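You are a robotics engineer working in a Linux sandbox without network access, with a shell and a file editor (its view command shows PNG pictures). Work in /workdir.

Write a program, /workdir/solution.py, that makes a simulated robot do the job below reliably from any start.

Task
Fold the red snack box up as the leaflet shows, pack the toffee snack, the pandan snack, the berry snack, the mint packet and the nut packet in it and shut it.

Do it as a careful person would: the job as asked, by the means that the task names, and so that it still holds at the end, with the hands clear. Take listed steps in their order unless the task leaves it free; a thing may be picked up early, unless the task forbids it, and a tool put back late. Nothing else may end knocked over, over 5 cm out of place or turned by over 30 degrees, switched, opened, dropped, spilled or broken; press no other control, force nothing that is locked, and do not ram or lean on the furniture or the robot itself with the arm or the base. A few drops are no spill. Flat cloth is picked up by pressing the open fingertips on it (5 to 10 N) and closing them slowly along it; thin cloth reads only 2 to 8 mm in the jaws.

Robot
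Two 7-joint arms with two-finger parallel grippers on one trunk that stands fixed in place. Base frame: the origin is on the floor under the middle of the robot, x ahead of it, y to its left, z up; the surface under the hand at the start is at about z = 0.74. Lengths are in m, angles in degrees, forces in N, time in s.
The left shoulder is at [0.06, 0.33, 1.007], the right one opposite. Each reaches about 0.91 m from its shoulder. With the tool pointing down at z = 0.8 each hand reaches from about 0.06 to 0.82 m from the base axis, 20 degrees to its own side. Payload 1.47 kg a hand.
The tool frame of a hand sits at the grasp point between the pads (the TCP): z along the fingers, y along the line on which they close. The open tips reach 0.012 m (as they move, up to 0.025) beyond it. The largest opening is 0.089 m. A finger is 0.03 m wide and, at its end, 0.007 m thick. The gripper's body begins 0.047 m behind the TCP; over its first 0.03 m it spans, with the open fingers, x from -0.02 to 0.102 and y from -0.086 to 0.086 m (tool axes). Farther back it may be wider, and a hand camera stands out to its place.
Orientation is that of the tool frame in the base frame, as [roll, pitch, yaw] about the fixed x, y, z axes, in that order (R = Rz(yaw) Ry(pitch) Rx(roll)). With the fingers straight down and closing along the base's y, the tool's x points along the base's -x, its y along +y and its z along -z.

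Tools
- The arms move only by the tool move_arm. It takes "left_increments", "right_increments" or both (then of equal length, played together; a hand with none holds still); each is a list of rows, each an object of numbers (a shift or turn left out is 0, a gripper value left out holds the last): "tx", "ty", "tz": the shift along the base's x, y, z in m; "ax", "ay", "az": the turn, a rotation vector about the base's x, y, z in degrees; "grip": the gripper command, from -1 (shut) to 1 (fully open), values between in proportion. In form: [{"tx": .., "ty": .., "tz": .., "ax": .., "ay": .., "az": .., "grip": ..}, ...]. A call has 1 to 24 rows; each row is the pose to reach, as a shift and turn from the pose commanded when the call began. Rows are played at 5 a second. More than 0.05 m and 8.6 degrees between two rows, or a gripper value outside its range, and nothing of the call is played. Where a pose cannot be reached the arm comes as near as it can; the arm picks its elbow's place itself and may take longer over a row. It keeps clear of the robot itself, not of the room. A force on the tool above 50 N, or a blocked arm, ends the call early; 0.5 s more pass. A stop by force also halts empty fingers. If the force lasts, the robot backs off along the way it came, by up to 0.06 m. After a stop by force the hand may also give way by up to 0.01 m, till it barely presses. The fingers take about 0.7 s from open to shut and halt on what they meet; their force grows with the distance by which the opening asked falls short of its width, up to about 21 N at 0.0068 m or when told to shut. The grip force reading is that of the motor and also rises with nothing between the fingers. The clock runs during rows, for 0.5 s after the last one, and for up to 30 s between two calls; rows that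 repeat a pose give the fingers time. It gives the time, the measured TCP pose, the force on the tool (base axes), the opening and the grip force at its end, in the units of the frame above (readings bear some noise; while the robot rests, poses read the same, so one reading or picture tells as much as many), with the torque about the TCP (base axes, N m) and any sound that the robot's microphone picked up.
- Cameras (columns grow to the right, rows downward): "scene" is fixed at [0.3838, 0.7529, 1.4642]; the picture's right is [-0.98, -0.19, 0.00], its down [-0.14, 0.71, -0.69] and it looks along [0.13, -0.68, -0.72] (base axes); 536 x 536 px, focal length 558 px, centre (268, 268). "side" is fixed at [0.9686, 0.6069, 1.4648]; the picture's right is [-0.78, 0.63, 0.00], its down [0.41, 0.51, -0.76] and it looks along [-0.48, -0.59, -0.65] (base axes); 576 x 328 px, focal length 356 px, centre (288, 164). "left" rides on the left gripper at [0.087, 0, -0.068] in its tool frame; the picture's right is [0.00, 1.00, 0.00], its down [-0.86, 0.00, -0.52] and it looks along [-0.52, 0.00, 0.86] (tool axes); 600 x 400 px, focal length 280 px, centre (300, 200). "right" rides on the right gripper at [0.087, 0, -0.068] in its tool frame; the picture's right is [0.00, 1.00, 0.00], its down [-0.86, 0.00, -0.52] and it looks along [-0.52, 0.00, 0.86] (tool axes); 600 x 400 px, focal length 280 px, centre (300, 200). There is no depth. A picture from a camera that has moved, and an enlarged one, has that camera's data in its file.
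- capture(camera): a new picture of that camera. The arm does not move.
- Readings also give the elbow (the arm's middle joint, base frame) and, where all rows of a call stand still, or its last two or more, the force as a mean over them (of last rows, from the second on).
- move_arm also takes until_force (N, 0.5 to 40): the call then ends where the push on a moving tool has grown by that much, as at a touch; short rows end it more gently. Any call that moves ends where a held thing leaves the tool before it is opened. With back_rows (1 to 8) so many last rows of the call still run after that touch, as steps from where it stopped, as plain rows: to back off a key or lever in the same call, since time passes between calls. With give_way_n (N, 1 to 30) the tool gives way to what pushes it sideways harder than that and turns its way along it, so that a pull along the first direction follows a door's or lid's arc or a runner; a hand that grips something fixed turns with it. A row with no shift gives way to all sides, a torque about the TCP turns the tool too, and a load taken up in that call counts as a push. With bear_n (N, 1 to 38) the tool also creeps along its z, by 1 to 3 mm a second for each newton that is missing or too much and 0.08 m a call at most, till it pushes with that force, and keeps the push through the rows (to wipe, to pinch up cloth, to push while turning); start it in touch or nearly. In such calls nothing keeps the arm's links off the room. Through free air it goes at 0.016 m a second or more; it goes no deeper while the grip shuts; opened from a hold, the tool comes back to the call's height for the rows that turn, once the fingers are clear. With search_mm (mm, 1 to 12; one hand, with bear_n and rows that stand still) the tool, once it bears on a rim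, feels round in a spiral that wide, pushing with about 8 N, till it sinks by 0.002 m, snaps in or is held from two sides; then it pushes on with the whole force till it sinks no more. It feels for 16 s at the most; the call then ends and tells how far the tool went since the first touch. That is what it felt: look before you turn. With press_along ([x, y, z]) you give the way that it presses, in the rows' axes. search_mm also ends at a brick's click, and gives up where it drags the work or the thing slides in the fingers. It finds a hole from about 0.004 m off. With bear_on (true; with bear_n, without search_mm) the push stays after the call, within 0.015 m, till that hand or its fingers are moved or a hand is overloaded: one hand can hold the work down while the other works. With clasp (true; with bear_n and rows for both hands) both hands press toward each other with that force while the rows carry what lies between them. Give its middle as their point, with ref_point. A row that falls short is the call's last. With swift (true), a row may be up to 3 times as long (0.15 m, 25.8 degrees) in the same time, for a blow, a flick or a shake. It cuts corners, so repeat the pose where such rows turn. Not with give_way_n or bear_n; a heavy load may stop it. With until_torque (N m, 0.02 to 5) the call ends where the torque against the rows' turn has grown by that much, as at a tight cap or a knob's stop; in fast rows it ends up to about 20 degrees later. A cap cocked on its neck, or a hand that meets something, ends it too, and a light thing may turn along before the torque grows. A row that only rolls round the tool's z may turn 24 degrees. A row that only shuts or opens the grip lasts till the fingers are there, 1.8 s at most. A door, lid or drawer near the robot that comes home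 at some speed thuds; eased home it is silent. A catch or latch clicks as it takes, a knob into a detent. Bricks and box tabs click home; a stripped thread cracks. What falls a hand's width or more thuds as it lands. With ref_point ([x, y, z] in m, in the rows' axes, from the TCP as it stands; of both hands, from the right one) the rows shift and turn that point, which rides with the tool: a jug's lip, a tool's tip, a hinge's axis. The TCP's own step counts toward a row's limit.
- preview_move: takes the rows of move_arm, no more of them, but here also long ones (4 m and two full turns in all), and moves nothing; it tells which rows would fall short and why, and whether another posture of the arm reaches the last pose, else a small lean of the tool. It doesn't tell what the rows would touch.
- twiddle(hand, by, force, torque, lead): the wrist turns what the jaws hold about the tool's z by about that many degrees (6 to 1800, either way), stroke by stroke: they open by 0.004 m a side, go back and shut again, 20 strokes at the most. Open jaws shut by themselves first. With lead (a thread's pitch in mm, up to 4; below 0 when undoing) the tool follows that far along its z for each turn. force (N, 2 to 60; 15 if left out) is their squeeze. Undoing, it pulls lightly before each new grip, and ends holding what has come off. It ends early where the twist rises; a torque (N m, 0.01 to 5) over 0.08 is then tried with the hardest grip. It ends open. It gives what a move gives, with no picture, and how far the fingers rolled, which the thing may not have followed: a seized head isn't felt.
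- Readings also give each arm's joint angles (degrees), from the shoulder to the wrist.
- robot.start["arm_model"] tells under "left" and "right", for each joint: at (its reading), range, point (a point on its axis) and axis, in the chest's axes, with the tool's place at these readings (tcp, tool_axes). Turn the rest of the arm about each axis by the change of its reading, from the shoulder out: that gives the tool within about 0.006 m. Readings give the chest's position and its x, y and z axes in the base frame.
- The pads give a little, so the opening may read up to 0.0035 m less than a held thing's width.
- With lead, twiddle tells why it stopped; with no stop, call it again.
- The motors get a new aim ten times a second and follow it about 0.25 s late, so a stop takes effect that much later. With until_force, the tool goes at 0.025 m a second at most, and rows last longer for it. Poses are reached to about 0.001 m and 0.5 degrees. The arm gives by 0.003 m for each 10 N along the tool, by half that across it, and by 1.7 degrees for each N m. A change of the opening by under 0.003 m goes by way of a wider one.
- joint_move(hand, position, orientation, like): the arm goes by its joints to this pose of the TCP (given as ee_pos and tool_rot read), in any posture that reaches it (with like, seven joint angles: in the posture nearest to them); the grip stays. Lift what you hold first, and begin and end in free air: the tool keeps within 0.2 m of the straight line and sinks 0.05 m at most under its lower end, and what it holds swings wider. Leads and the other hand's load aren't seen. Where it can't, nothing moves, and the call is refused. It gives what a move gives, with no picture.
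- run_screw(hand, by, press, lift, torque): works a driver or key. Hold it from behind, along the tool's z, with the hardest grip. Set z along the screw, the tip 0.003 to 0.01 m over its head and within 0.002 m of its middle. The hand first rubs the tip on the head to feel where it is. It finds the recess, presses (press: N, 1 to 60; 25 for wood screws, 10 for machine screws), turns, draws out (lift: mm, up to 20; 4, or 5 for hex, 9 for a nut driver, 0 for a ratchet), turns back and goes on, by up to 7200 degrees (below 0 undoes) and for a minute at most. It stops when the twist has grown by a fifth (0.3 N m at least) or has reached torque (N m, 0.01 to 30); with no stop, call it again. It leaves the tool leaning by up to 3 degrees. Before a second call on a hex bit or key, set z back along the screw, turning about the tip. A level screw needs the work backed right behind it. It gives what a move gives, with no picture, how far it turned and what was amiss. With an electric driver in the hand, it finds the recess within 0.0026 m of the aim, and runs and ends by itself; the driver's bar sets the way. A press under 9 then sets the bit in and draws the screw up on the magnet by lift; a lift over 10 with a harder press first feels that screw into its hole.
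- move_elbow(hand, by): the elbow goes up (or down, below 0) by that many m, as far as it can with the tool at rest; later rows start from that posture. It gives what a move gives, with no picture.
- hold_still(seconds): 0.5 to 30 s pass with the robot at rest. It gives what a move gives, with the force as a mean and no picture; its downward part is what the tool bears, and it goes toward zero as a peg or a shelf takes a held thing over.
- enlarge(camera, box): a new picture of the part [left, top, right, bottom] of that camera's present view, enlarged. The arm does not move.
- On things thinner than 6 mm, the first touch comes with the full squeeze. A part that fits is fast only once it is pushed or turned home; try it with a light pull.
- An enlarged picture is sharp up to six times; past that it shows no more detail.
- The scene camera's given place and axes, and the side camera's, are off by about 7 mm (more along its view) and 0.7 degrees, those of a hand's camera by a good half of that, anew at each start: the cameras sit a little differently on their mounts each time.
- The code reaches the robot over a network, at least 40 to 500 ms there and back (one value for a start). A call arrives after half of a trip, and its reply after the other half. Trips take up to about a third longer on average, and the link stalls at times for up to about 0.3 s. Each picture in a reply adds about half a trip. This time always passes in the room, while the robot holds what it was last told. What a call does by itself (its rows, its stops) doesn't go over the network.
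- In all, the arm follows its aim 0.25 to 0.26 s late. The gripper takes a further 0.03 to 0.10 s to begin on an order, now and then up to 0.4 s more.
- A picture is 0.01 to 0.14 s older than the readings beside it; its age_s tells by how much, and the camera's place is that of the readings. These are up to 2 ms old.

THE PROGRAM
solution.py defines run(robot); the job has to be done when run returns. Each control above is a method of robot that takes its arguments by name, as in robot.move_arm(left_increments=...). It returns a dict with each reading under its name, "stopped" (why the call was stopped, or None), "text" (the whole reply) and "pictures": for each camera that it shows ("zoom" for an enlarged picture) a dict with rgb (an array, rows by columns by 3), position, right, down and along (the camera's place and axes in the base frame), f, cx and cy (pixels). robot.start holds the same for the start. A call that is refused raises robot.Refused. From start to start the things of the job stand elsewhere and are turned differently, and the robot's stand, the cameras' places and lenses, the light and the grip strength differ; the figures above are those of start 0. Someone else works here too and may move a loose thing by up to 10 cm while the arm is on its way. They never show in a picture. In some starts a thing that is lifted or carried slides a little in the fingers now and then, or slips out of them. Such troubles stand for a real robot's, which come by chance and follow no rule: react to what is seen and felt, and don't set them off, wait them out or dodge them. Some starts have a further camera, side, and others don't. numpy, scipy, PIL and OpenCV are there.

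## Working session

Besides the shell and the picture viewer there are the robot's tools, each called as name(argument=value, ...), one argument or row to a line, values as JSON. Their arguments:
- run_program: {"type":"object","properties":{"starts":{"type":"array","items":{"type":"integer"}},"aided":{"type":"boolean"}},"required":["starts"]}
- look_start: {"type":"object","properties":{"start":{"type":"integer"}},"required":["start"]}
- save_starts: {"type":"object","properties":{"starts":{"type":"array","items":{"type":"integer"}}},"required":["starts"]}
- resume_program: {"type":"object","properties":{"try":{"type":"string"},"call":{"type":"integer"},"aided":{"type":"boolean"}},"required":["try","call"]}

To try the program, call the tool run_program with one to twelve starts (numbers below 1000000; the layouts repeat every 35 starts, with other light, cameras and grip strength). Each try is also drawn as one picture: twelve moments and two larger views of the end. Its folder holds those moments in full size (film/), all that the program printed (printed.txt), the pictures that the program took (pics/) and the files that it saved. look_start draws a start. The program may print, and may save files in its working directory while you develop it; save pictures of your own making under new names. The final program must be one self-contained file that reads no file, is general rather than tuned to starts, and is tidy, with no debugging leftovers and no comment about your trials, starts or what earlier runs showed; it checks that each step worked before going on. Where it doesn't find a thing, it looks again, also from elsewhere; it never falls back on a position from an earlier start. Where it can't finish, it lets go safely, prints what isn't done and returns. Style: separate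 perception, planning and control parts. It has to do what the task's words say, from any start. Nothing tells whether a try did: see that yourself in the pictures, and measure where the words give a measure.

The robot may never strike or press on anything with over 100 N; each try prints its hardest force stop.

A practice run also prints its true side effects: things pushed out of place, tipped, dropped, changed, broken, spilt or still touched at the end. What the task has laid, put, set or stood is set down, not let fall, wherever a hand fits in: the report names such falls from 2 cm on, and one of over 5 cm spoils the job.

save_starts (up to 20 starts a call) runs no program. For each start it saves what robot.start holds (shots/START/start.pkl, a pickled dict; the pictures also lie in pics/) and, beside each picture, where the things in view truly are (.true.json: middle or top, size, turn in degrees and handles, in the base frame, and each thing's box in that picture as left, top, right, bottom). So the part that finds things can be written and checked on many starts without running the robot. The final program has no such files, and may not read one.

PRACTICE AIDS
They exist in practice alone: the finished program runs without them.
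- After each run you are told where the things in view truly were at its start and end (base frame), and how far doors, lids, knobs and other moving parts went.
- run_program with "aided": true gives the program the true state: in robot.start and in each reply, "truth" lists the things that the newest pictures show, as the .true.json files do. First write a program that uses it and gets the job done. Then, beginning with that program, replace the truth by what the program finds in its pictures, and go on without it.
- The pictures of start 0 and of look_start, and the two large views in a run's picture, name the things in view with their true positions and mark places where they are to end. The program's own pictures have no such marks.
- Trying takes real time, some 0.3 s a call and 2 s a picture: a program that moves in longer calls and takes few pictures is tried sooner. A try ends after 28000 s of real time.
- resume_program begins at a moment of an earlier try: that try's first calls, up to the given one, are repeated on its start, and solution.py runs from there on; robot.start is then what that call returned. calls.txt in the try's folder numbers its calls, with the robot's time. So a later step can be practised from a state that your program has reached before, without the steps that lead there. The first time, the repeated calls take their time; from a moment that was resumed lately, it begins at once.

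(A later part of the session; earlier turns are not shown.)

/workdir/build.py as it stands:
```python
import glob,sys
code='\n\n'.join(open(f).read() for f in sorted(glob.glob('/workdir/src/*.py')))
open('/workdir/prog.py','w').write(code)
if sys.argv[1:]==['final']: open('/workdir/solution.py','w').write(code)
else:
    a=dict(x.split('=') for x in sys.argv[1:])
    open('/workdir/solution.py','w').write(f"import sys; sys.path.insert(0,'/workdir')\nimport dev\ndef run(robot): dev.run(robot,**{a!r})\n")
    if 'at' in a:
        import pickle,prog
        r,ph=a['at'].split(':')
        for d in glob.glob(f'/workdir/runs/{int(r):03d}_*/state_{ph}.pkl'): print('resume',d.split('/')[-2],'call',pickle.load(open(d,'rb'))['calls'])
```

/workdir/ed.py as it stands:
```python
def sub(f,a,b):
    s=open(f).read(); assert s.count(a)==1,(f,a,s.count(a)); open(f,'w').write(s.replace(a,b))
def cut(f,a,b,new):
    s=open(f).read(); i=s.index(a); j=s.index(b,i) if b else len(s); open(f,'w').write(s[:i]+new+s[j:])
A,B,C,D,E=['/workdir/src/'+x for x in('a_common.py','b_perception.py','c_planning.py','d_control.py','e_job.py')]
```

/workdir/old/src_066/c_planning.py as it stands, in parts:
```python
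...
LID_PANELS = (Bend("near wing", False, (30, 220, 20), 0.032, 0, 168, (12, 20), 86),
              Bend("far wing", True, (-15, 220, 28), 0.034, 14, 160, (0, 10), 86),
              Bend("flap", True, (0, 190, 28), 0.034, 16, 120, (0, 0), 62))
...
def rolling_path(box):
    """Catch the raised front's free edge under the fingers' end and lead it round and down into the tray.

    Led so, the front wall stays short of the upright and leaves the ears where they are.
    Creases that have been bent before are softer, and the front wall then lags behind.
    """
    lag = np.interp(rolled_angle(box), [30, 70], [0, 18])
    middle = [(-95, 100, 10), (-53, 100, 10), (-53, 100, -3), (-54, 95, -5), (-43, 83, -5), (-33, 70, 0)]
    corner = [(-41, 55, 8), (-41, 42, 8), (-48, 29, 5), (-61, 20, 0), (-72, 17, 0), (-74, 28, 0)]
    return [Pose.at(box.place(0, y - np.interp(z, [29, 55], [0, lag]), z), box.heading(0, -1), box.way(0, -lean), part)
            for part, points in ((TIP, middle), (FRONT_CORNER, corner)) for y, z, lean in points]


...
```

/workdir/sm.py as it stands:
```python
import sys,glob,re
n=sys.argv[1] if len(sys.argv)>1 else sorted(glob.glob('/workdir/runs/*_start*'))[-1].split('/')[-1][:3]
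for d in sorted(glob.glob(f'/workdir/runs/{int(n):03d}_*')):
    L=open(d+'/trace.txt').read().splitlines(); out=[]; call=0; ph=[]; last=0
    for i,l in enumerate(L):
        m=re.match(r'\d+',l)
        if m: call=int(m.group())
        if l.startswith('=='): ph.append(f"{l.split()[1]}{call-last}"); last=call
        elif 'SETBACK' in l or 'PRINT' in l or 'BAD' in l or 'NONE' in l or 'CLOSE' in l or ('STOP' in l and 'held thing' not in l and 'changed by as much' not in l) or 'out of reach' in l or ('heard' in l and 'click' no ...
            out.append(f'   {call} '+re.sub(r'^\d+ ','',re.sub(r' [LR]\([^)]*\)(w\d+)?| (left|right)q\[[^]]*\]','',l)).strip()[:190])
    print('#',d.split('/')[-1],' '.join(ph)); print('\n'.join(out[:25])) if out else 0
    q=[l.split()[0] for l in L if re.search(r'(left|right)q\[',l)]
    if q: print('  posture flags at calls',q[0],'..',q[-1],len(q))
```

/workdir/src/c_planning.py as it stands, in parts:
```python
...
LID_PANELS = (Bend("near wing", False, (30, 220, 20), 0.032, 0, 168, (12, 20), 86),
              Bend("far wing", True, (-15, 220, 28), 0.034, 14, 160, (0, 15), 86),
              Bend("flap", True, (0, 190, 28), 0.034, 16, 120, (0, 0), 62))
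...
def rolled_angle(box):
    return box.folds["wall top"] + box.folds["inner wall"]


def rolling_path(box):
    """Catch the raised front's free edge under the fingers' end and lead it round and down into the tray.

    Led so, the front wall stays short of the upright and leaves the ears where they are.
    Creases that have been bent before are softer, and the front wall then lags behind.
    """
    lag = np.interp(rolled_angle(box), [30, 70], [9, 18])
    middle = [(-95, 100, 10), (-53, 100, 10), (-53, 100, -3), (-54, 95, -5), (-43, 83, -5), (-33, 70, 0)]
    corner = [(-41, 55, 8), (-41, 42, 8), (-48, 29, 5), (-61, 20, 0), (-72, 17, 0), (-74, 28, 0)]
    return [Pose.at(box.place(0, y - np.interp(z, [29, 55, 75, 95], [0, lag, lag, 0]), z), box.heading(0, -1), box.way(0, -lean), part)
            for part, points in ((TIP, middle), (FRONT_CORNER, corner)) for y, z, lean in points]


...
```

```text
truly, parts that move: red snack box left lid wing turns from 90 (shut) to 0 (open) degrees: 0 at the start, 0 to 159.8 on the way, 93.4 at the end; red snack box left back ear turns from 90 (shut) to 0 (open) degrees: 0 at the start, -27.9 to 147.1 on the way, 89.5 at the end; red snack box lid turns from 90 (shut) to 0 (open) degrees: 0 at the start, -0.3 to 92 on the way, 91.8 at the end; red snack box lid flap turns from 90 (shut) to 0 (open) degrees: 0 at the start, 0 to 132.2 on the way, 87.9 at the end; red snack box back wall turns from 90 (shut) to 0 (open) degrees: -0 at the start, -0.1 to 90.5 on the way, 87.6 at the end; red snack box left side turns from 90 (shut) to 0 (open) degrees: 0 at the start, 0 to 146.7 on the way, 89.5 at the end; red snack box right lid wing turns from 90 (shut) to 0 (open) degrees: 0 at the start, 0 to 166.6 on the way, 97.2 at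 the end; red snack box right back ear turns from 90 (shut) to 0 (open) degrees: 0 at the start, -27.9 to 144.6 on the way, 89.5 at the end

start 40: the program ran to its end; ended at 845 s after 427 calls; force stops 1, the hardest at 50 N; side effects: none; picture: runs/066_start40/film.png
truly, at the start (base frame, m): red snack box middle [0.452, 0.141, 0.741], turned 16.0 degrees; toffee snack middle [0.383, -0.189, 0.749], turned 60.0 degrees; red snack box inside top [0.452, 0.142, 0.743], turned 16.0 degrees; pandan snack middle [0.587, -0.304, 0.749], turned 88.0 degrees; berry snack middle [0.54, -0.102, 0.749], turned 85.0 degrees; mint packet middle [0.603, 0.423, 0.749], turned -1.0 degrees; nut packet middle [0.472, 0.638, 0.75], turned 142.0 degrees; red snack box inner wall middle [0.497, -0.021, 0.741], turned to -0.0 degrees (shut 90.0, open 0.0); red snack box wall top middle [0.489, 0.008, 0.741], turned to -0.0 degrees (shut 90.0, open 0.0); red snack box right lid wing middle [0.498, 0.376, 0.741], turned to 0.0 degrees (shut 90.0, open 0.0); red snack box left front ear middle [0.367, 0.006, 0.741], turned to -0.0 degrees (shut 90.0, open 0.0); red snack box front wall middle [0.481, 0.037, 0.741], turned to -0.0 degrees (shut 90.0, open 0.0); red snack box lid middle [0.395, 0.344, 0.741], turned to -0.0 degrees (shut 90.0, open 0.0); red snack box lid flap middle [0.369, 0.439, 0.741], turned to 0.0 degrees (shut 90.0, open 0.0); red snack box right back ear middle [0.537, 0.276, 0.741], turned to 0.0 degrees (shut 90.0, open 0.0); red snack box back wall middle [0.423, 0.245, 0.741], turned to -0.0 degrees (shut 90.0, open 0.0)
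truly, at the end (base frame, m): red snack box middle [0.424, -0.011, 0.741], turned -1.0 degrees; toffee snack middle [0.46, -0.002, 0.752], turned 90.0 degrees; red snack box inside top [0.424, -0.01, 0.743], turned -1.0 degrees; pandan snack middle [0.392, -0.004, 0.752], turned 89.0 degrees; berry snack middle [0.46, -0.004, 0.77], turned 89.0 degrees; mint packet middle [0.392, -0.025, 0.77], turned -90.0 degrees; nut packet middle [0.393, 0.022, 0.771], turned 90.0 degrees; red snack box wall top middle [0.423, -0.09, 0.795], turned to 79.7 degrees (shut 90.0, open 0.0); red snack box lid middle [0.424, -0.004, 0.792], turned to 94.0 degrees (shut 90.0, open 0.0); red snack box inner wall middle [0.423, -0.086, 0.77], turned to 99.4 degrees (shut 90.0, open 0.0); red snack box front wall middle [0.423, -0.093, 0.768], turned to 89.6 degrees (shut 90.0, open 0.0); red snack box lid flap middle [0.423, -0.082, 0.768], turned to 85.8 degrees (shut 90.0, open 0.0); red snack box left front ear middle [0.361, -0.089, 0.768], turned to 89.6 degrees (shut 90.0, open 0.0); red snack box right front ear middle [0.486, -0.09, 0.768], turned to 89.6 degrees (shut 90.0, open 0.0); red snack box left lid wing middle [0.338, -0.006, 0.772], turned to 93.5 degrees (shut 90.0, open 0.0); red snack box right lid wing middle [0.509, -0.008, 0.772], turned to 96.9 degrees (shut 90.0, open 0.0)
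truly, parts that move: red snack box inner wall turns from 90 (shut) to 0 (open) degrees: -0 at the start, -0 to 123.3 on the way, 99.4 at the end; red snack box wall top turns from 90 (shut) to 0 (open) degrees: -0 at the start, -0 to 81.8 on the way, 79.7 at the end; red snack box right lid wing turns from 90 (shut) to 0 (open) degrees: 0 at the start, 0 to 166.4 on the way, 96.9 at the end; red snack box left front ear turns from 90 (shut) to 0 (open) degrees: -0 at the start, -38.7 to 140 on the way, 89.6 at the end; red snack box front wall turns from 90 (shut) to 0 (open) degrees: -0 at the start, -0 to 92.7 on the way, 89.6 at the end; red snack box lid turns from 90 (shut) to 0 (open) degrees: -0 at the start, -0.1 to 94 on the way, 94 at the end; red snack box lid flap turns from 90 (shut) to 0 (open) degrees: 0 at the start, 0 to 125.3 on the way, 85.8 at the end; red snack box right back ear turns from 90 (shut) to 0 (open) degrees: 0 at the start, -31.2 to 147.3 on the way, 84.4 at the end

start 35: the program ran to its end; ended at 789 s after 422 calls; force stops 1, the hardest at 50 N; side effects: none; picture: runs/066_start35/film.png
truly, at the start (base frame, m): red snack box middle [0.535, 0.119, 0.741], turned -176.0 degrees; toffee snack middle [0.687, -0.411, 0.749], turned 133.0 degrees; red snack box inside top [0.535, 0.117, 0.743], turned -176.0 degrees; pandan snack middle [0.433, -0.387, 0.749], turned -42.0 degrees; berry snack middle [0.43, -0.238, 0.749], turned 86.0 degrees; mint packet middle [0.369, 0.374, 0.749], turned 16.0 degrees; nut packet middle [0.721, 0.301, 0.75], turned 128.0 degrees; red snack box right lid wing middle [0.442, -0.103, 0.741], turned to 0.0 degrees (shut 90.0, open 0.0); red snack box right front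 ear middle [0.41, 0.218, 0.741], turned to -0.0 degrees (shut 90.0, open 0.0); red snack box front wall middle [0.528, 0.227, 0.741], turned to -0.0 degrees (shut 90.0, open 0.0); red snack box wall top middle [0.526, 0.256, 0.741], turned to -0.0 degrees (shut 90.0, open 0.0); red snack box inner wall middle [0.524, 0.286, 0.741], turned to -0.0 degrees (shut 90.0, open 0.0); red snack box lid flap middle [0.556, -0.19, 0.741], turned to 0.0 degrees (shut 90.0, open 0.0); red snack box lid middle [0.549, -0.092, 0.741], turned to 0.0 degrees (shut 90.0, open 0.0); red snack box right back ear middle [0.424, 0.003, 0.741], turned to 0.0 degrees (shut 90.0, open 0.0); red snack box right side middle [0.417, 0.111, 0.741], turned to 0.0 degrees (shut 90.0, open 0.0)
truly, at the end (base frame, m): red snack box middle [0.425, 0.086, 0.741], turned -179.0 degrees; toffee snack middle [0.461, 0.081, 0.752], turned -88.0 degrees; red snack box inside top [0.425, 0.085, 0.743], turned -179.0 degrees; pandan snack middle [0.392, 0.077, 0.752], turned 91.0 degrees; berry snack middle [0.462, 0.079, 0.77], turned 91.0 degrees; mint packet middle [0.392, 0.101, 0.77], turned -89.0 degrees; nut packet middle [0.391, 0.051, 0.771], turned 90.0 degrees; red snack box wall top middle [0.423, 0.165, 0.795], turned to 81.0 degrees (shut 90.0, open 0.0); red snack box lid middle [0.425, 0.079, 0.795], turned to 91.9 degrees (shut 90.0, open 0.0); red snack box lid flap middle [0.424, 0.156, 0.774], turned to 87.8 degrees (shut 90.0, open 0.0); red snack box inner wall middle [0.423, 0.161, 0.769], turned to 98.2 degrees (shut 90.0, open 0.0); red snack box front wall middle [0.423, 0.168, 0.768], turned to 89.5 degrees (shut 90.0, open 0.0); red snack box right front ear middle [0.361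, 0.163, 0.768], turned to 89.6 degrees (shut 90.0, open 0.0); red snack box left front ear middle [0.486, 0.166, 0.768], turned to 89.6 degrees (shut 90.0, open 0.0); red snack box left lid wing middle [0.51, 0.085, 0.775], turned to 97.7 degrees (shut 90.0, open 0.0); red snack box right lid wing middle [0.339, 0.081, 0.775], turned to 93.0 degrees (shut 90.0, open 0.0)
truly, parts that move: red snack box right lid wing turns from 90 (shut) to 0 (open) degrees: 0 at the start, 0 to 159.8 on the way, 93 at the end; red snack box right front ear turns from 90 (shut) to 0 (open) degrees: -0 at the start, -43.1 to 141.7 on the way, 89.6 at the end; red snack box front wall turns from 90 (shut) to 0 (open) degrees: -0 at the start, -0 to 92.6 on the way, 89.5 at the end; red snack box wall top turns from 90 (shut) to 0 (open) degrees: -0 at the start, -0 to 81.7 on the way, 81 at the end; red snack box inner wall turns from 90 (shut) to 0 (open) degrees: -0 at the start, -0 to 123.8 on the way, 98.2 at the end; red snack box lid flap turns from 90 (shut) to 0 (open) degrees: 0 at the start, 0 to 127.3 on the way, 87.8 at the end; red snack box lid turns from 90 (shut) to 0 (open) degrees: 0 at the start, -0.1 to 92 on the way, 91.9 at the end; red snack box right back ear turns from 90 (shut) to 0 (open) degrees: 0 at the start, -43 to 148.1 on the way, 84.4 at the end

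start 51: the program ran to its end; ended at 781 s after 437 calls; force stops 0; side effects: none; picture: runs/066_start51/film.png
truly, at the start (base frame, m): red snack box middle [0.639, -0.01, 0.741], turned 166.0 degrees; toffee snack middle [0.641, -0.393, 0.749], turned 180.0 degrees; red snack box inside top [0.639, -0.012, 0.743], turned 166.0 degrees; pandan snack middle [0.54, -0.453, 0.749], turned -78.0 degrees; berry snack middle [0.81, -0.438, 0.749], turned 146.0 degrees; mint packet middle [0.599, 0.333, 0.749], turned 134.0 degrees; nut packet middle [0.738, 0.259, 0.75], turned -67.0 degrees; red snack box right front ear middle [0.551, 0.124, 0.741], turned to -0.0 degrees (shut 90.0, open 0.0); red snack box right side middle [0.525, 0.019, 0.741], turned to 0.0 degrees (shut 90.0, open 0.0); red snack box right lid wing middle [0.482, -0.191, 0.741], turned to 0.0 degrees (shut 90.0, open 0.0); red snack box right back ear middle [0.498, -0.085, 0.741], turned to 0.0 degrees (shut 90.0, open 0.0); red snack box lid flap middle [0.562, -0.31, 0.741], turned to 0.0 degrees (shut 90.0, open 0.0); red snack box lid middle [0.587, -0.215, 0.741], turned to -0.0 degrees (shut 90.0, open 0.0); red snack box front wall middle [0.666, 0.095, 0.741], turned to -0.0 degrees (shut 90.0, open 0.0); red snack box wall top middle [0.673, 0.124, 0.741], turned to -0.0 degrees (shut 90.0, open 0.0); red snack box inner wall middle [0.681, 0.152, 0.741], turned to -0.0 degrees (shut 90.0, open 0.0)
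truly, at the end (base frame, m): red snack box middle [0.587, 0.073, 0.741], turned 179.0 degrees; toffee snack middle [0.622, 0.064, 0.752], turned -90.0 degrees; red snack box inside top [0.587, 0.071, 0.743], turned 179.0 degrees; pandan snack middle [0.553, 0.061, 0.752], turned 89.0 degrees; berry snack middle [0.619, 0.064, 0.77], turned -90.0 degrees; mint packet middle [0.554, 0.081, 0.77], turned 90.0 degrees; nut packet middle [0.552, 0.04, 0.771], turned -91.0 degrees; red snack box wall top middle [0.588, 0.151, 0.795], turned to 81.3 degrees (shut 90.0, open 0.0); red snack box lid middle [0.587, 0.065, 0.794], turned to 92.7 degrees (shut 90.0, open 0.0); red snack box right front ear middle [0.526, 0.152, 0.768], turned to 89.6 degrees (shut 90.0, open 0.0); red snack box lid flap middle [0.588, 0.143, 0.771], turned to 87.1 degrees (shut 90.0, open 0.0); red snack box inner wall middle [0.588, 0.147, 0.769], turned to 97.8 degrees (shut 90.0, open 0.0); red snack box front wall middle [0.588, 0.154, 0.768], turned to 89.5 degrees (shut 90.0, open 0.0); red snack box right lid wing middle [0.501, 0.07, 0.774], turned to 92.8 degrees (shut 90.0, open 0.0); red snack box right side middle [0.495, 0.073, 0.768], turned to 89.6 degrees (shut 90.0, open 0.0); red snack box left front ear middle [0.65, 0.15, 0.768], turned to 89.6 degrees (shut 90.0, open 0.0)
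truly, parts that move: red snack box right front ear turns from 90 (shut) to 0 (open) degrees: -0 at the start, -30.1 to 142.9 on the way, 89.6 at the end; red snack box right side turns from 90 (shut) to 0 (open) degrees: 0 at the start, 0 to 147.5 on the way, 89.6 at the end; red snack box right lid wing turns from 90 (shut) to 0 (open) degrees: 0 at the start, 0 to 160 on the way, 92.8 at the end; red snack box right back ear turns from 90 (shut) to 0 (open) degrees: 0 at the start, -30.1 to 146.6 on the way, 89.5 at the end; red snack box lid flap turns from 90 (shut) to 0 (open) degrees: 0 at the start, 0 to 133.2 on the way, 87.1 at the end; red snack box lid turns from 90 (shut) to 0 (open) degrees: -0 at the start, -0.3 to 92.7 on the way, 92.7 at the end; red snack box front wall turns from 90 (shut) to 0 (open) degrees: -0 at the start, -0 to 93.3 on the way, 89.5 at the end; red snack box wall top turns from 90 (shut) to 0 (open) degrees: -0 at the start, -0 to 82 on the way, 81.3 at the end
```

```bash
cd /workdir && cp -r src old/src_066 && python sm.py 66 | cut -c1-200
```

```text
# 066_start27 survey13 layout37 nside21 fside24 fears25 bears23 front52 back20 nwing23 fwing27 flap26 stand10 p017 p114 p214 p315 p415 shut37 tidy12
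   85 succeeds.bend._call t173f(-2.6,1.0,29.4)f(8.9,-0.9,12.6) CLOSE8:01 rs=143 rbe=-16 rfe=-16
   86 bend.wait._call t178f(-2.9,1.0,30.5)f(7.3,-1.0,10.3) CLOSE6:01 rs=148 rbe=-31 rfe=-31
   176 lock_front._roll._call t349f(0.0,0.4,2.2) STOP row 3 (left hand): the force on the tool passed its limit at 50 N  box[0.487, -0.147, 0.741]2/0 I=106 rs=85
   254 succeeds.bend._call t516f(0.8,-0.0,2.4)f(-4.7,-2.5,25.8) CLOSE0:10 rw=166
   255 bend.wait._call t521f(2.0,0.9,2.3)f(-5.2,-3.7,25.8) CLOSE0:10
   281 succeeds.bend._call t570f(-1.6,2.7,-0.5)f(-6.9,-6.3,32.2) CLOSE8:11 fl=129
   282 bend.wait._call t575f(0.5,3.6,1.1)f(-6.2,-5.9,32.5) CLOSE7:11
# 066_start28 survey23 layout64 nside30 fside29 fears23 bears23 front49 back20 nwing25 fwing27 flap24 stand10 p014 p115 p213 p315 p413 shut35 tidy0
   134 succeeds.bend._call t202f(-4.7,3.0,26.9)f(8.3,-2.5,14.1) CLOSE11:01 rs=143 rbe=-17 rfe=-17
   135 bend.wait._call t207f(-4.7,3.1,28.0)f(6.8,-0.6,11.0) CLOSE10:01 rs=148 rbe=-30 rfe=-30
   223 lock_front._roll._call t352f(-0.4,0.3,2.8)f(-0.8,0.1,2.3) STOP row 3 (left hand): the force on the tool passed its limit at 50 N  box[0.427, -0.012, 0.741]1/0 I=102 rs=84
   302 succeeds.bend._call t502f(0.8,-0.5,2.8)f(-4.9,-4.6,30.6) CLOSE0:10 rw=166
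   303 bend.wait._call t506f(2.1,-1.0,1.8)f(-5.4,-4.4,31.3) CLOSE0:10
   327 succeeds.bend._call t549f(-0.5,3.6,0.6)f(-4.4,-4.4,32.9) CLOSE8:11 fl=127
   328 bend.wait._call t554f(-3.7,-4.2,32.7) CLOSE8:11
# 066_start29 survey15 layout38 nside23 fside24 fears23 bears23 front51 back20 nwing22 fwing26 flap24 stand10 p014 p114 p213 p315 p415 shut37 tidy10
   90 succeeds.bend._call t166f(-6.4,2.0,27.6)f(7.1,-1.6,12.9) CLOSE9:01 rs=143 rbe=-16 rfe=-17
   91 bend.wait._call t171f(-6.2,1.9,28.9)f(7.0,-0.9,9.7) CLOSE7:01 rs=147 rbe=-28 rfe=-28
   177 lock_front._roll._call t326f(-2.9,1.9,21.8)f(-4.4,11.1,24.0) CLOSE10:11 I=102 T=24 F=89 rfe=89 lfe=89
   254 succeeds.bend._call t483f(2.6,-1.2,2.0)f(-4.2,-4.3,26.1) CLOSE0:10 rw=165
   255 bend.wait._call t487f(1.1,-1.3,2.9)f(-5.5,-3.5,25.3) CLOSE0:10
   279 succeeds.bend._call t532f(0.5,2.6,0.6)f(-4.5,-4.6,28.6) CLOSE9:11 fl=130
   280 bend.wait._call t536f(-0.6,2.6,1.2)f(-2.7,-4.4,28.7) CLOSE9:11
# 066_start31 survey11 layout9 nside21 fside24 fears23 bears23 front66 back20 nwing22 fwing28 flap24 stand10 p015 p119 p215 p315 p414 shut37 tidy10
   55 succeeds.bend._call t110f(-5.6,5.1,29.8)f(7.8,-2.1,13.3) CLOSE8:01 rs=143 rbe=-17 rfe=-17
   56 bend.wait._call t115f(-5.0,3.5,28.8)f(6.8,-0.8,10.9) CLOSE6:01 rs=147 rbe=-29 rfe=-29
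   142 lock_front._roll._call t257f(-2.7,1.3,22.0)f(-7.0,11.4,30.8) CLOSE11:11 I=102 T=22 F=89 rfe=89 lfe=89 rs=82
   234 succeeds.bend._call t422f(1.6,0.7,2.7)f(-3.0,-2.3,26.9) CLOSE0:10 rw=164
   235 bend.wait._call t427f(1.5,0.9,2.6)f(-3.5,-3.4,26.8) CLOSE0:10
   261 succeeds.bend._call t471f(-1.6,3.4,0.9)f(-4.0,-5.2,29.4) CLOSE8:11 fl=130
   262 bend.wait._call t476f(-1.0,2.7,0.3)f(-4.7,-5.0,28.6) CLOSE8:11
# 066_start34 survey15 layout36 nside21 fside25 fears23 bears23 front50 back20 nwing22 fwing28 flap28 stand10 p014 p114 p214 p315 p413 shut35 tidy0
   87 succeeds.bend._call t165f(-5.0,1.0,29.9)f(8.0,-1.7,13.4) CLOSE8:01 rs=143 rbe=-17 rfe=-17
   88 bend.wait._call t170f(-5.3,1.1,29.2)f(6.2,-1.5,10.9) CLOSE7:01 rs=148 rbe=-30 rfe=-30
   174 lock_front._roll._call t326f(0.3,0.3,3.0)f(-0.3,1.1,2.3) STOP row 2 (left hand): the force on the tool passed its limit at 50 N  box[0.476, -0.012, 0.741]1/0 I=102 T=33 rs=85
   250 succeeds.bend._call t486f(3.1,1.0,2.8)f(-3.1,-1.7,26.5) CLOSE0:10 rw=165
   251 bend.wait._call t491f(1.5,-0.4,2.3)f(-3.8,-2.7,26.7) CLOSE0:10
   281 succeeds.bend._call t543f(-1.2,3.3,0.3)f(-3.6,-5.0,27.9) CLOSE9:11 fl=128
   282 bend.wait._call t548f(-3.9,-4.6,28.4) CLOSE8:11
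# 066_start35 survey19 layout40 nside25 fside24 fears23 bears23 front51 back21 nwing22 fwing26 flap26 stand12 p016 p115 p213 p314 p413 shut39 tidy0
   98 succeeds.bend._call t180f(7.6,-1.3,12.5)f(-4.0,2.0,26.5) CLOSE8:10 ls=144 lfe=-18 lbe=-18
   99 bend.wait._call t185f(7.0,0.1,9.3)f(-3.4,2.7,26.8) CLOSE7:10 ls=149 lfe=-34 lbe=-34
   185 lock_front._roll._call t343f(-6.9,13.5,23.7)f(-2.6,1.2,23.1) CLOSE12:11 I=103 T=29 lfe=89 rfe=89
   187 lock_front._roll._call t345f(1.2,1.2,2.8) STOP row 3 (right hand): the force on the tool passed its limit at 50 N  box[0.423, 0.082, 0.741]-179/0 I=105 T=37 ls=86
   263 succeeds.bend._call t507f(-3.0,-5.0,28.8)f(1.2,1.5,2.9) CLOSE0:01 lw=167
   264 bend.wait._call t512f(-2.8,-4.7,27.0)f(1.5,-0.3,1.9) CLOSE0:01
# 066_start37 survey15 layout59 nside21 fside25 fears23 bears23 front51 back20 nwing22 fwing26 flap25 stand10 p014 p115 p213 p315 p433 shut35 tidy10
   110 succeeds.bend._call t190f(-4.9,0.7,25.9)f(7.8,-0.7,12.8) CLOSE7:01 rs=143 rbe=-16 rfe=-16
   111 bend.wait._call t195f(-5.7,2.2,25.5)f(6.8,-1.3,8.6) CLOSE6:01 rs=147 rbe=-28 rfe=-28
   198 lock_front._roll._call t344f(0.1,-0.0,2.2) STOP row 3 (left hand): the force on the tool passed its limit at 50 N  box[0.482, -0.013, 0.741]0/0 I=104 T=32 rs=84
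   274 succeeds.bend._call t495f(2.7,0.2,3.1)f(-4.6,-3.7,26.0) CLOSE0:10 rw=168
   275 bend.wait._call t499f(1.4,1.2,1.4)f(-4.0,-4.1,25.2) CLOSE0:10
   300 succeeds.bend._call t545f(-1.8,3.0,0.3)f(-5.3,-6.5,29.0) CLOSE9:11 fl=129
   301 bend.wait._call t550f(0.5,2.5,-0.3)f(-5.6,-5.4,29.5) CLOSE8:11
   385 PRINT Setback: a move was stopped: stopped in row 8 (left hand): the held thing left the tool; the commanded pose is now the measured one.
# 066_start39 survey13 layout39 nside21 fside24 fears25 bears23 front51 back20 nwing22 fwing27 flap26 stand10 p014 p113 p213 p315 p413 shut37 tidy10
   87 succeeds.bend._call t186f(-5.1,1.9,30.6)f(7.7,-1.2,11.4) CLOSE8:01 rs=143 rbe=-16 rfe=-16
   88 bend.wait._call t191f(-4.8,2.1,30.0)f(7.2,-2.2,9.0) CLOSE7:01 rs=147 rbe=-28 rfe=-28
   254 succeeds.bend._call t547f(1.5,0.5,2.0)f(-4.6,-2.0,26.8) CLOSE0:10 rw=166
   255 bend.wait._call t552f(1.6,-1.4,2.5)f(-4.6,-3.2,27.0) CLOSE0:10
   281 succeeds.bend._call t608f(-2.0,3.3,1.2)f(-4.8,-4.7,26.4) CLOSE8:11 fl=130
   282 bend.wait._call t613f(0.5,1.4,2.0)f(-3.8,-4.6,25.8) CLOSE7:11 fl=132
# 066_start40 survey20 layout53 nside21 fside25 fears25 bears25 front48 back20 nwing22 fwing28 flap25 stand10 p014 p113 p213 p315 p415 shut35 tidy0
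   58 succeeds.drag._call t98 STOP row 1 (left hand): the force on the tool passed its limit at 50 N  box[0.435, 0.032, 0.742]6/0
   109 succeeds.bend._call t212f(-4.7,0.6,26.7)f(8.7,-1.4,12.7) CLOSE6:01 rs=144 rbe=-17 rfe=-17
   110 bend.wait._call t216f(-5.4,1.2,26.4)f(7.1,-0.3,9.7) CLOSE5:01 rs=148 rbe=-31 rfe=-31
   276 succeeds.bend._call t560f(2.9,-1.0,3.2)f(-3.8,-3.9,26.9) CLOSE0:10 rw=166
   277 bend.wait._call t565f(2.5,0.6,1.8)f(-2.5,-3.2,26.6) CLOSE0:10
   302 succeeds.bend._call t615f(-0.2,3.6,0.5)f(-4.4,-5.6,28.1) CLOSE10:11 fl=125
   303 bend.wait._call t620f(-0.3,3.2,0.8)f(-4.2,-4.9,27.8) CLOSE10:11
# 066_start51 survey13 layout41 nside23 fside26 fears23 bears24 front49 back22 nwing22 fwing29 flap27 stand11 p016 p115 p221 p316 p414 shut35 tidy10
   93 succeeds.bend._call t162f(5.9,-1.4,11.3)f(-4.1,1.9,30.1) CLOSE7:10 box[0.534, 0.065, 0.741]179/0 ls=143 lbe=-17 lfe=-17
   94 bend.wait._call t166f(5.1,-2.4,9.0)f(-4.6,3.1,28.5) CLOSE6:10 ls=147 lbe=-28 lfe=-28
   179 lock_front._roll._call t314f(-4.0,10.8,27.1)f(-1.9,-0.6,21.5) CLOSE12:11 I=102 F=89 lfe=89 rfe=89
   259 succeeds.bend._call t468f(-6.0,-5.1,31.7)f(1.7,0.5,2.4) CLOSE0:01 lw=163
   260 bend.wait._call t472f(-5.1,-4.6,31.4)f(2.3,1.1,2.5) CLOSE0:01 lw=165
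   289 succeeds.bend._call t521f(-5.9,-3.6,31.7)f(0.0,3.1,0.5) CLOSE5:11 fl=133
   290 bend.wait._call t525f(-6.2,-3.2,31.2)f(0.6,2.6,1.1) CLOSE5:11
# 066_start54 survey13 layout44 nside21 fside24 fears23 bears23 front65 back22 nwing22 fwing25 flap26 stand10 p015 p113 p219 p314 p419 shut37 tidy10
   92 succeeds.bend._call t175f(-6.1,3.4,32.8)f(9.0,-1.7,11.2) CLOSE9:01 rs=143 rfe=-16 rbe=-16
   93 bend.wait._call t180f(-5.8,2.9,33.0)f(7.6,-1.3,8.2) CLOSE8:01 rs=147 rfe=-28 rbe=-28
   178 lock_front._roll._call t328f(-1.7,0.3,24.4)f(-4.4,11.4,26.3) CLOSE11:11 I=102 T=22 F=89 rfe=89 lfe=89 ls=82
   271 succeeds.bend._call t501f(1.5,0.2,1.6)f(-5.3,-3.8,28.4) CLOSE0:10 rw=166
   272 bend.wait._call t506f(1.0,1.6,2.1)f(-4.3,-1.8,27.5) CLOSE0:10 box[0.539, -0.053, 0.791]1/38
   298 succeeds.bend._call t551f(0.8,2.7,1.6)f(-5.0,-3.8,33.5) CLOSE5:11 fl=133
   299 bend.wait._call t555f(1.6,2.4,1.6)f(-5.6,-4.2,32.7) CLOSE5:11 box[0.539, -0.054, 0.791]1/38
# 066_start55 survey17 layout48 nside21 fside24 fears23 bears25 front64 back20 nwing22 fwing28 flap26 stand10 p014 p114 p213 p315 p415 shut37 tidy10
   100 succeeds.bend._call t170f(-8.0,3.6,34.8)f(9.4,-1.6,10.5) CLOSE8:01 rs=143 rbe=-16 rfe=-16
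   101 bend.wait._call t175f(-7.4,2.9,33.8)f(8.8,-1.4,8.1) CLOSE7:01 rs=147 rbe=-28 rfe=-28
   279 succeeds.bend._call t482f(1.1,-0.9,2.5)f(-3.8,-4.5,30.5) CLOSE0:10 rw=165
   280 bend.wait._call t487f(2.3,-0.4,1.2)f(-3.1,-3.2,31.3) CLOSE0:10
   308 succeeds.bend._call t533f(0.0,2.5,1.0)f(-3.3,-4.9,29.5) CLOSE8:11 fl=129
   309 bend.wait._call t538f(0.9,2.6,1.2)f(-3.4,-5.3,29.7) CLOSE7:11
```

```bash
cd /workdir && cat > e6.py <<'EOF'
from ed import *
sub(C,"lag = np.interp(rolled_angle(box), [30, 70], [0, 18])","lag = np.interp(rolled_angle(box), [30, 70], [9, 18])")
sub(C,"np.interp(z, [29, 55], [0, lag])","np.interp(z, [29, 55, 75, 95], [0, lag, lag, 0])")
sub(C,'0.034, 14, 160, (0, 10), 86)','0.034, 14, 160, (0, 15), 86)')
EOF
python e6.py && rm e6.py; python build.py to=front
```

```text
(no output)
```

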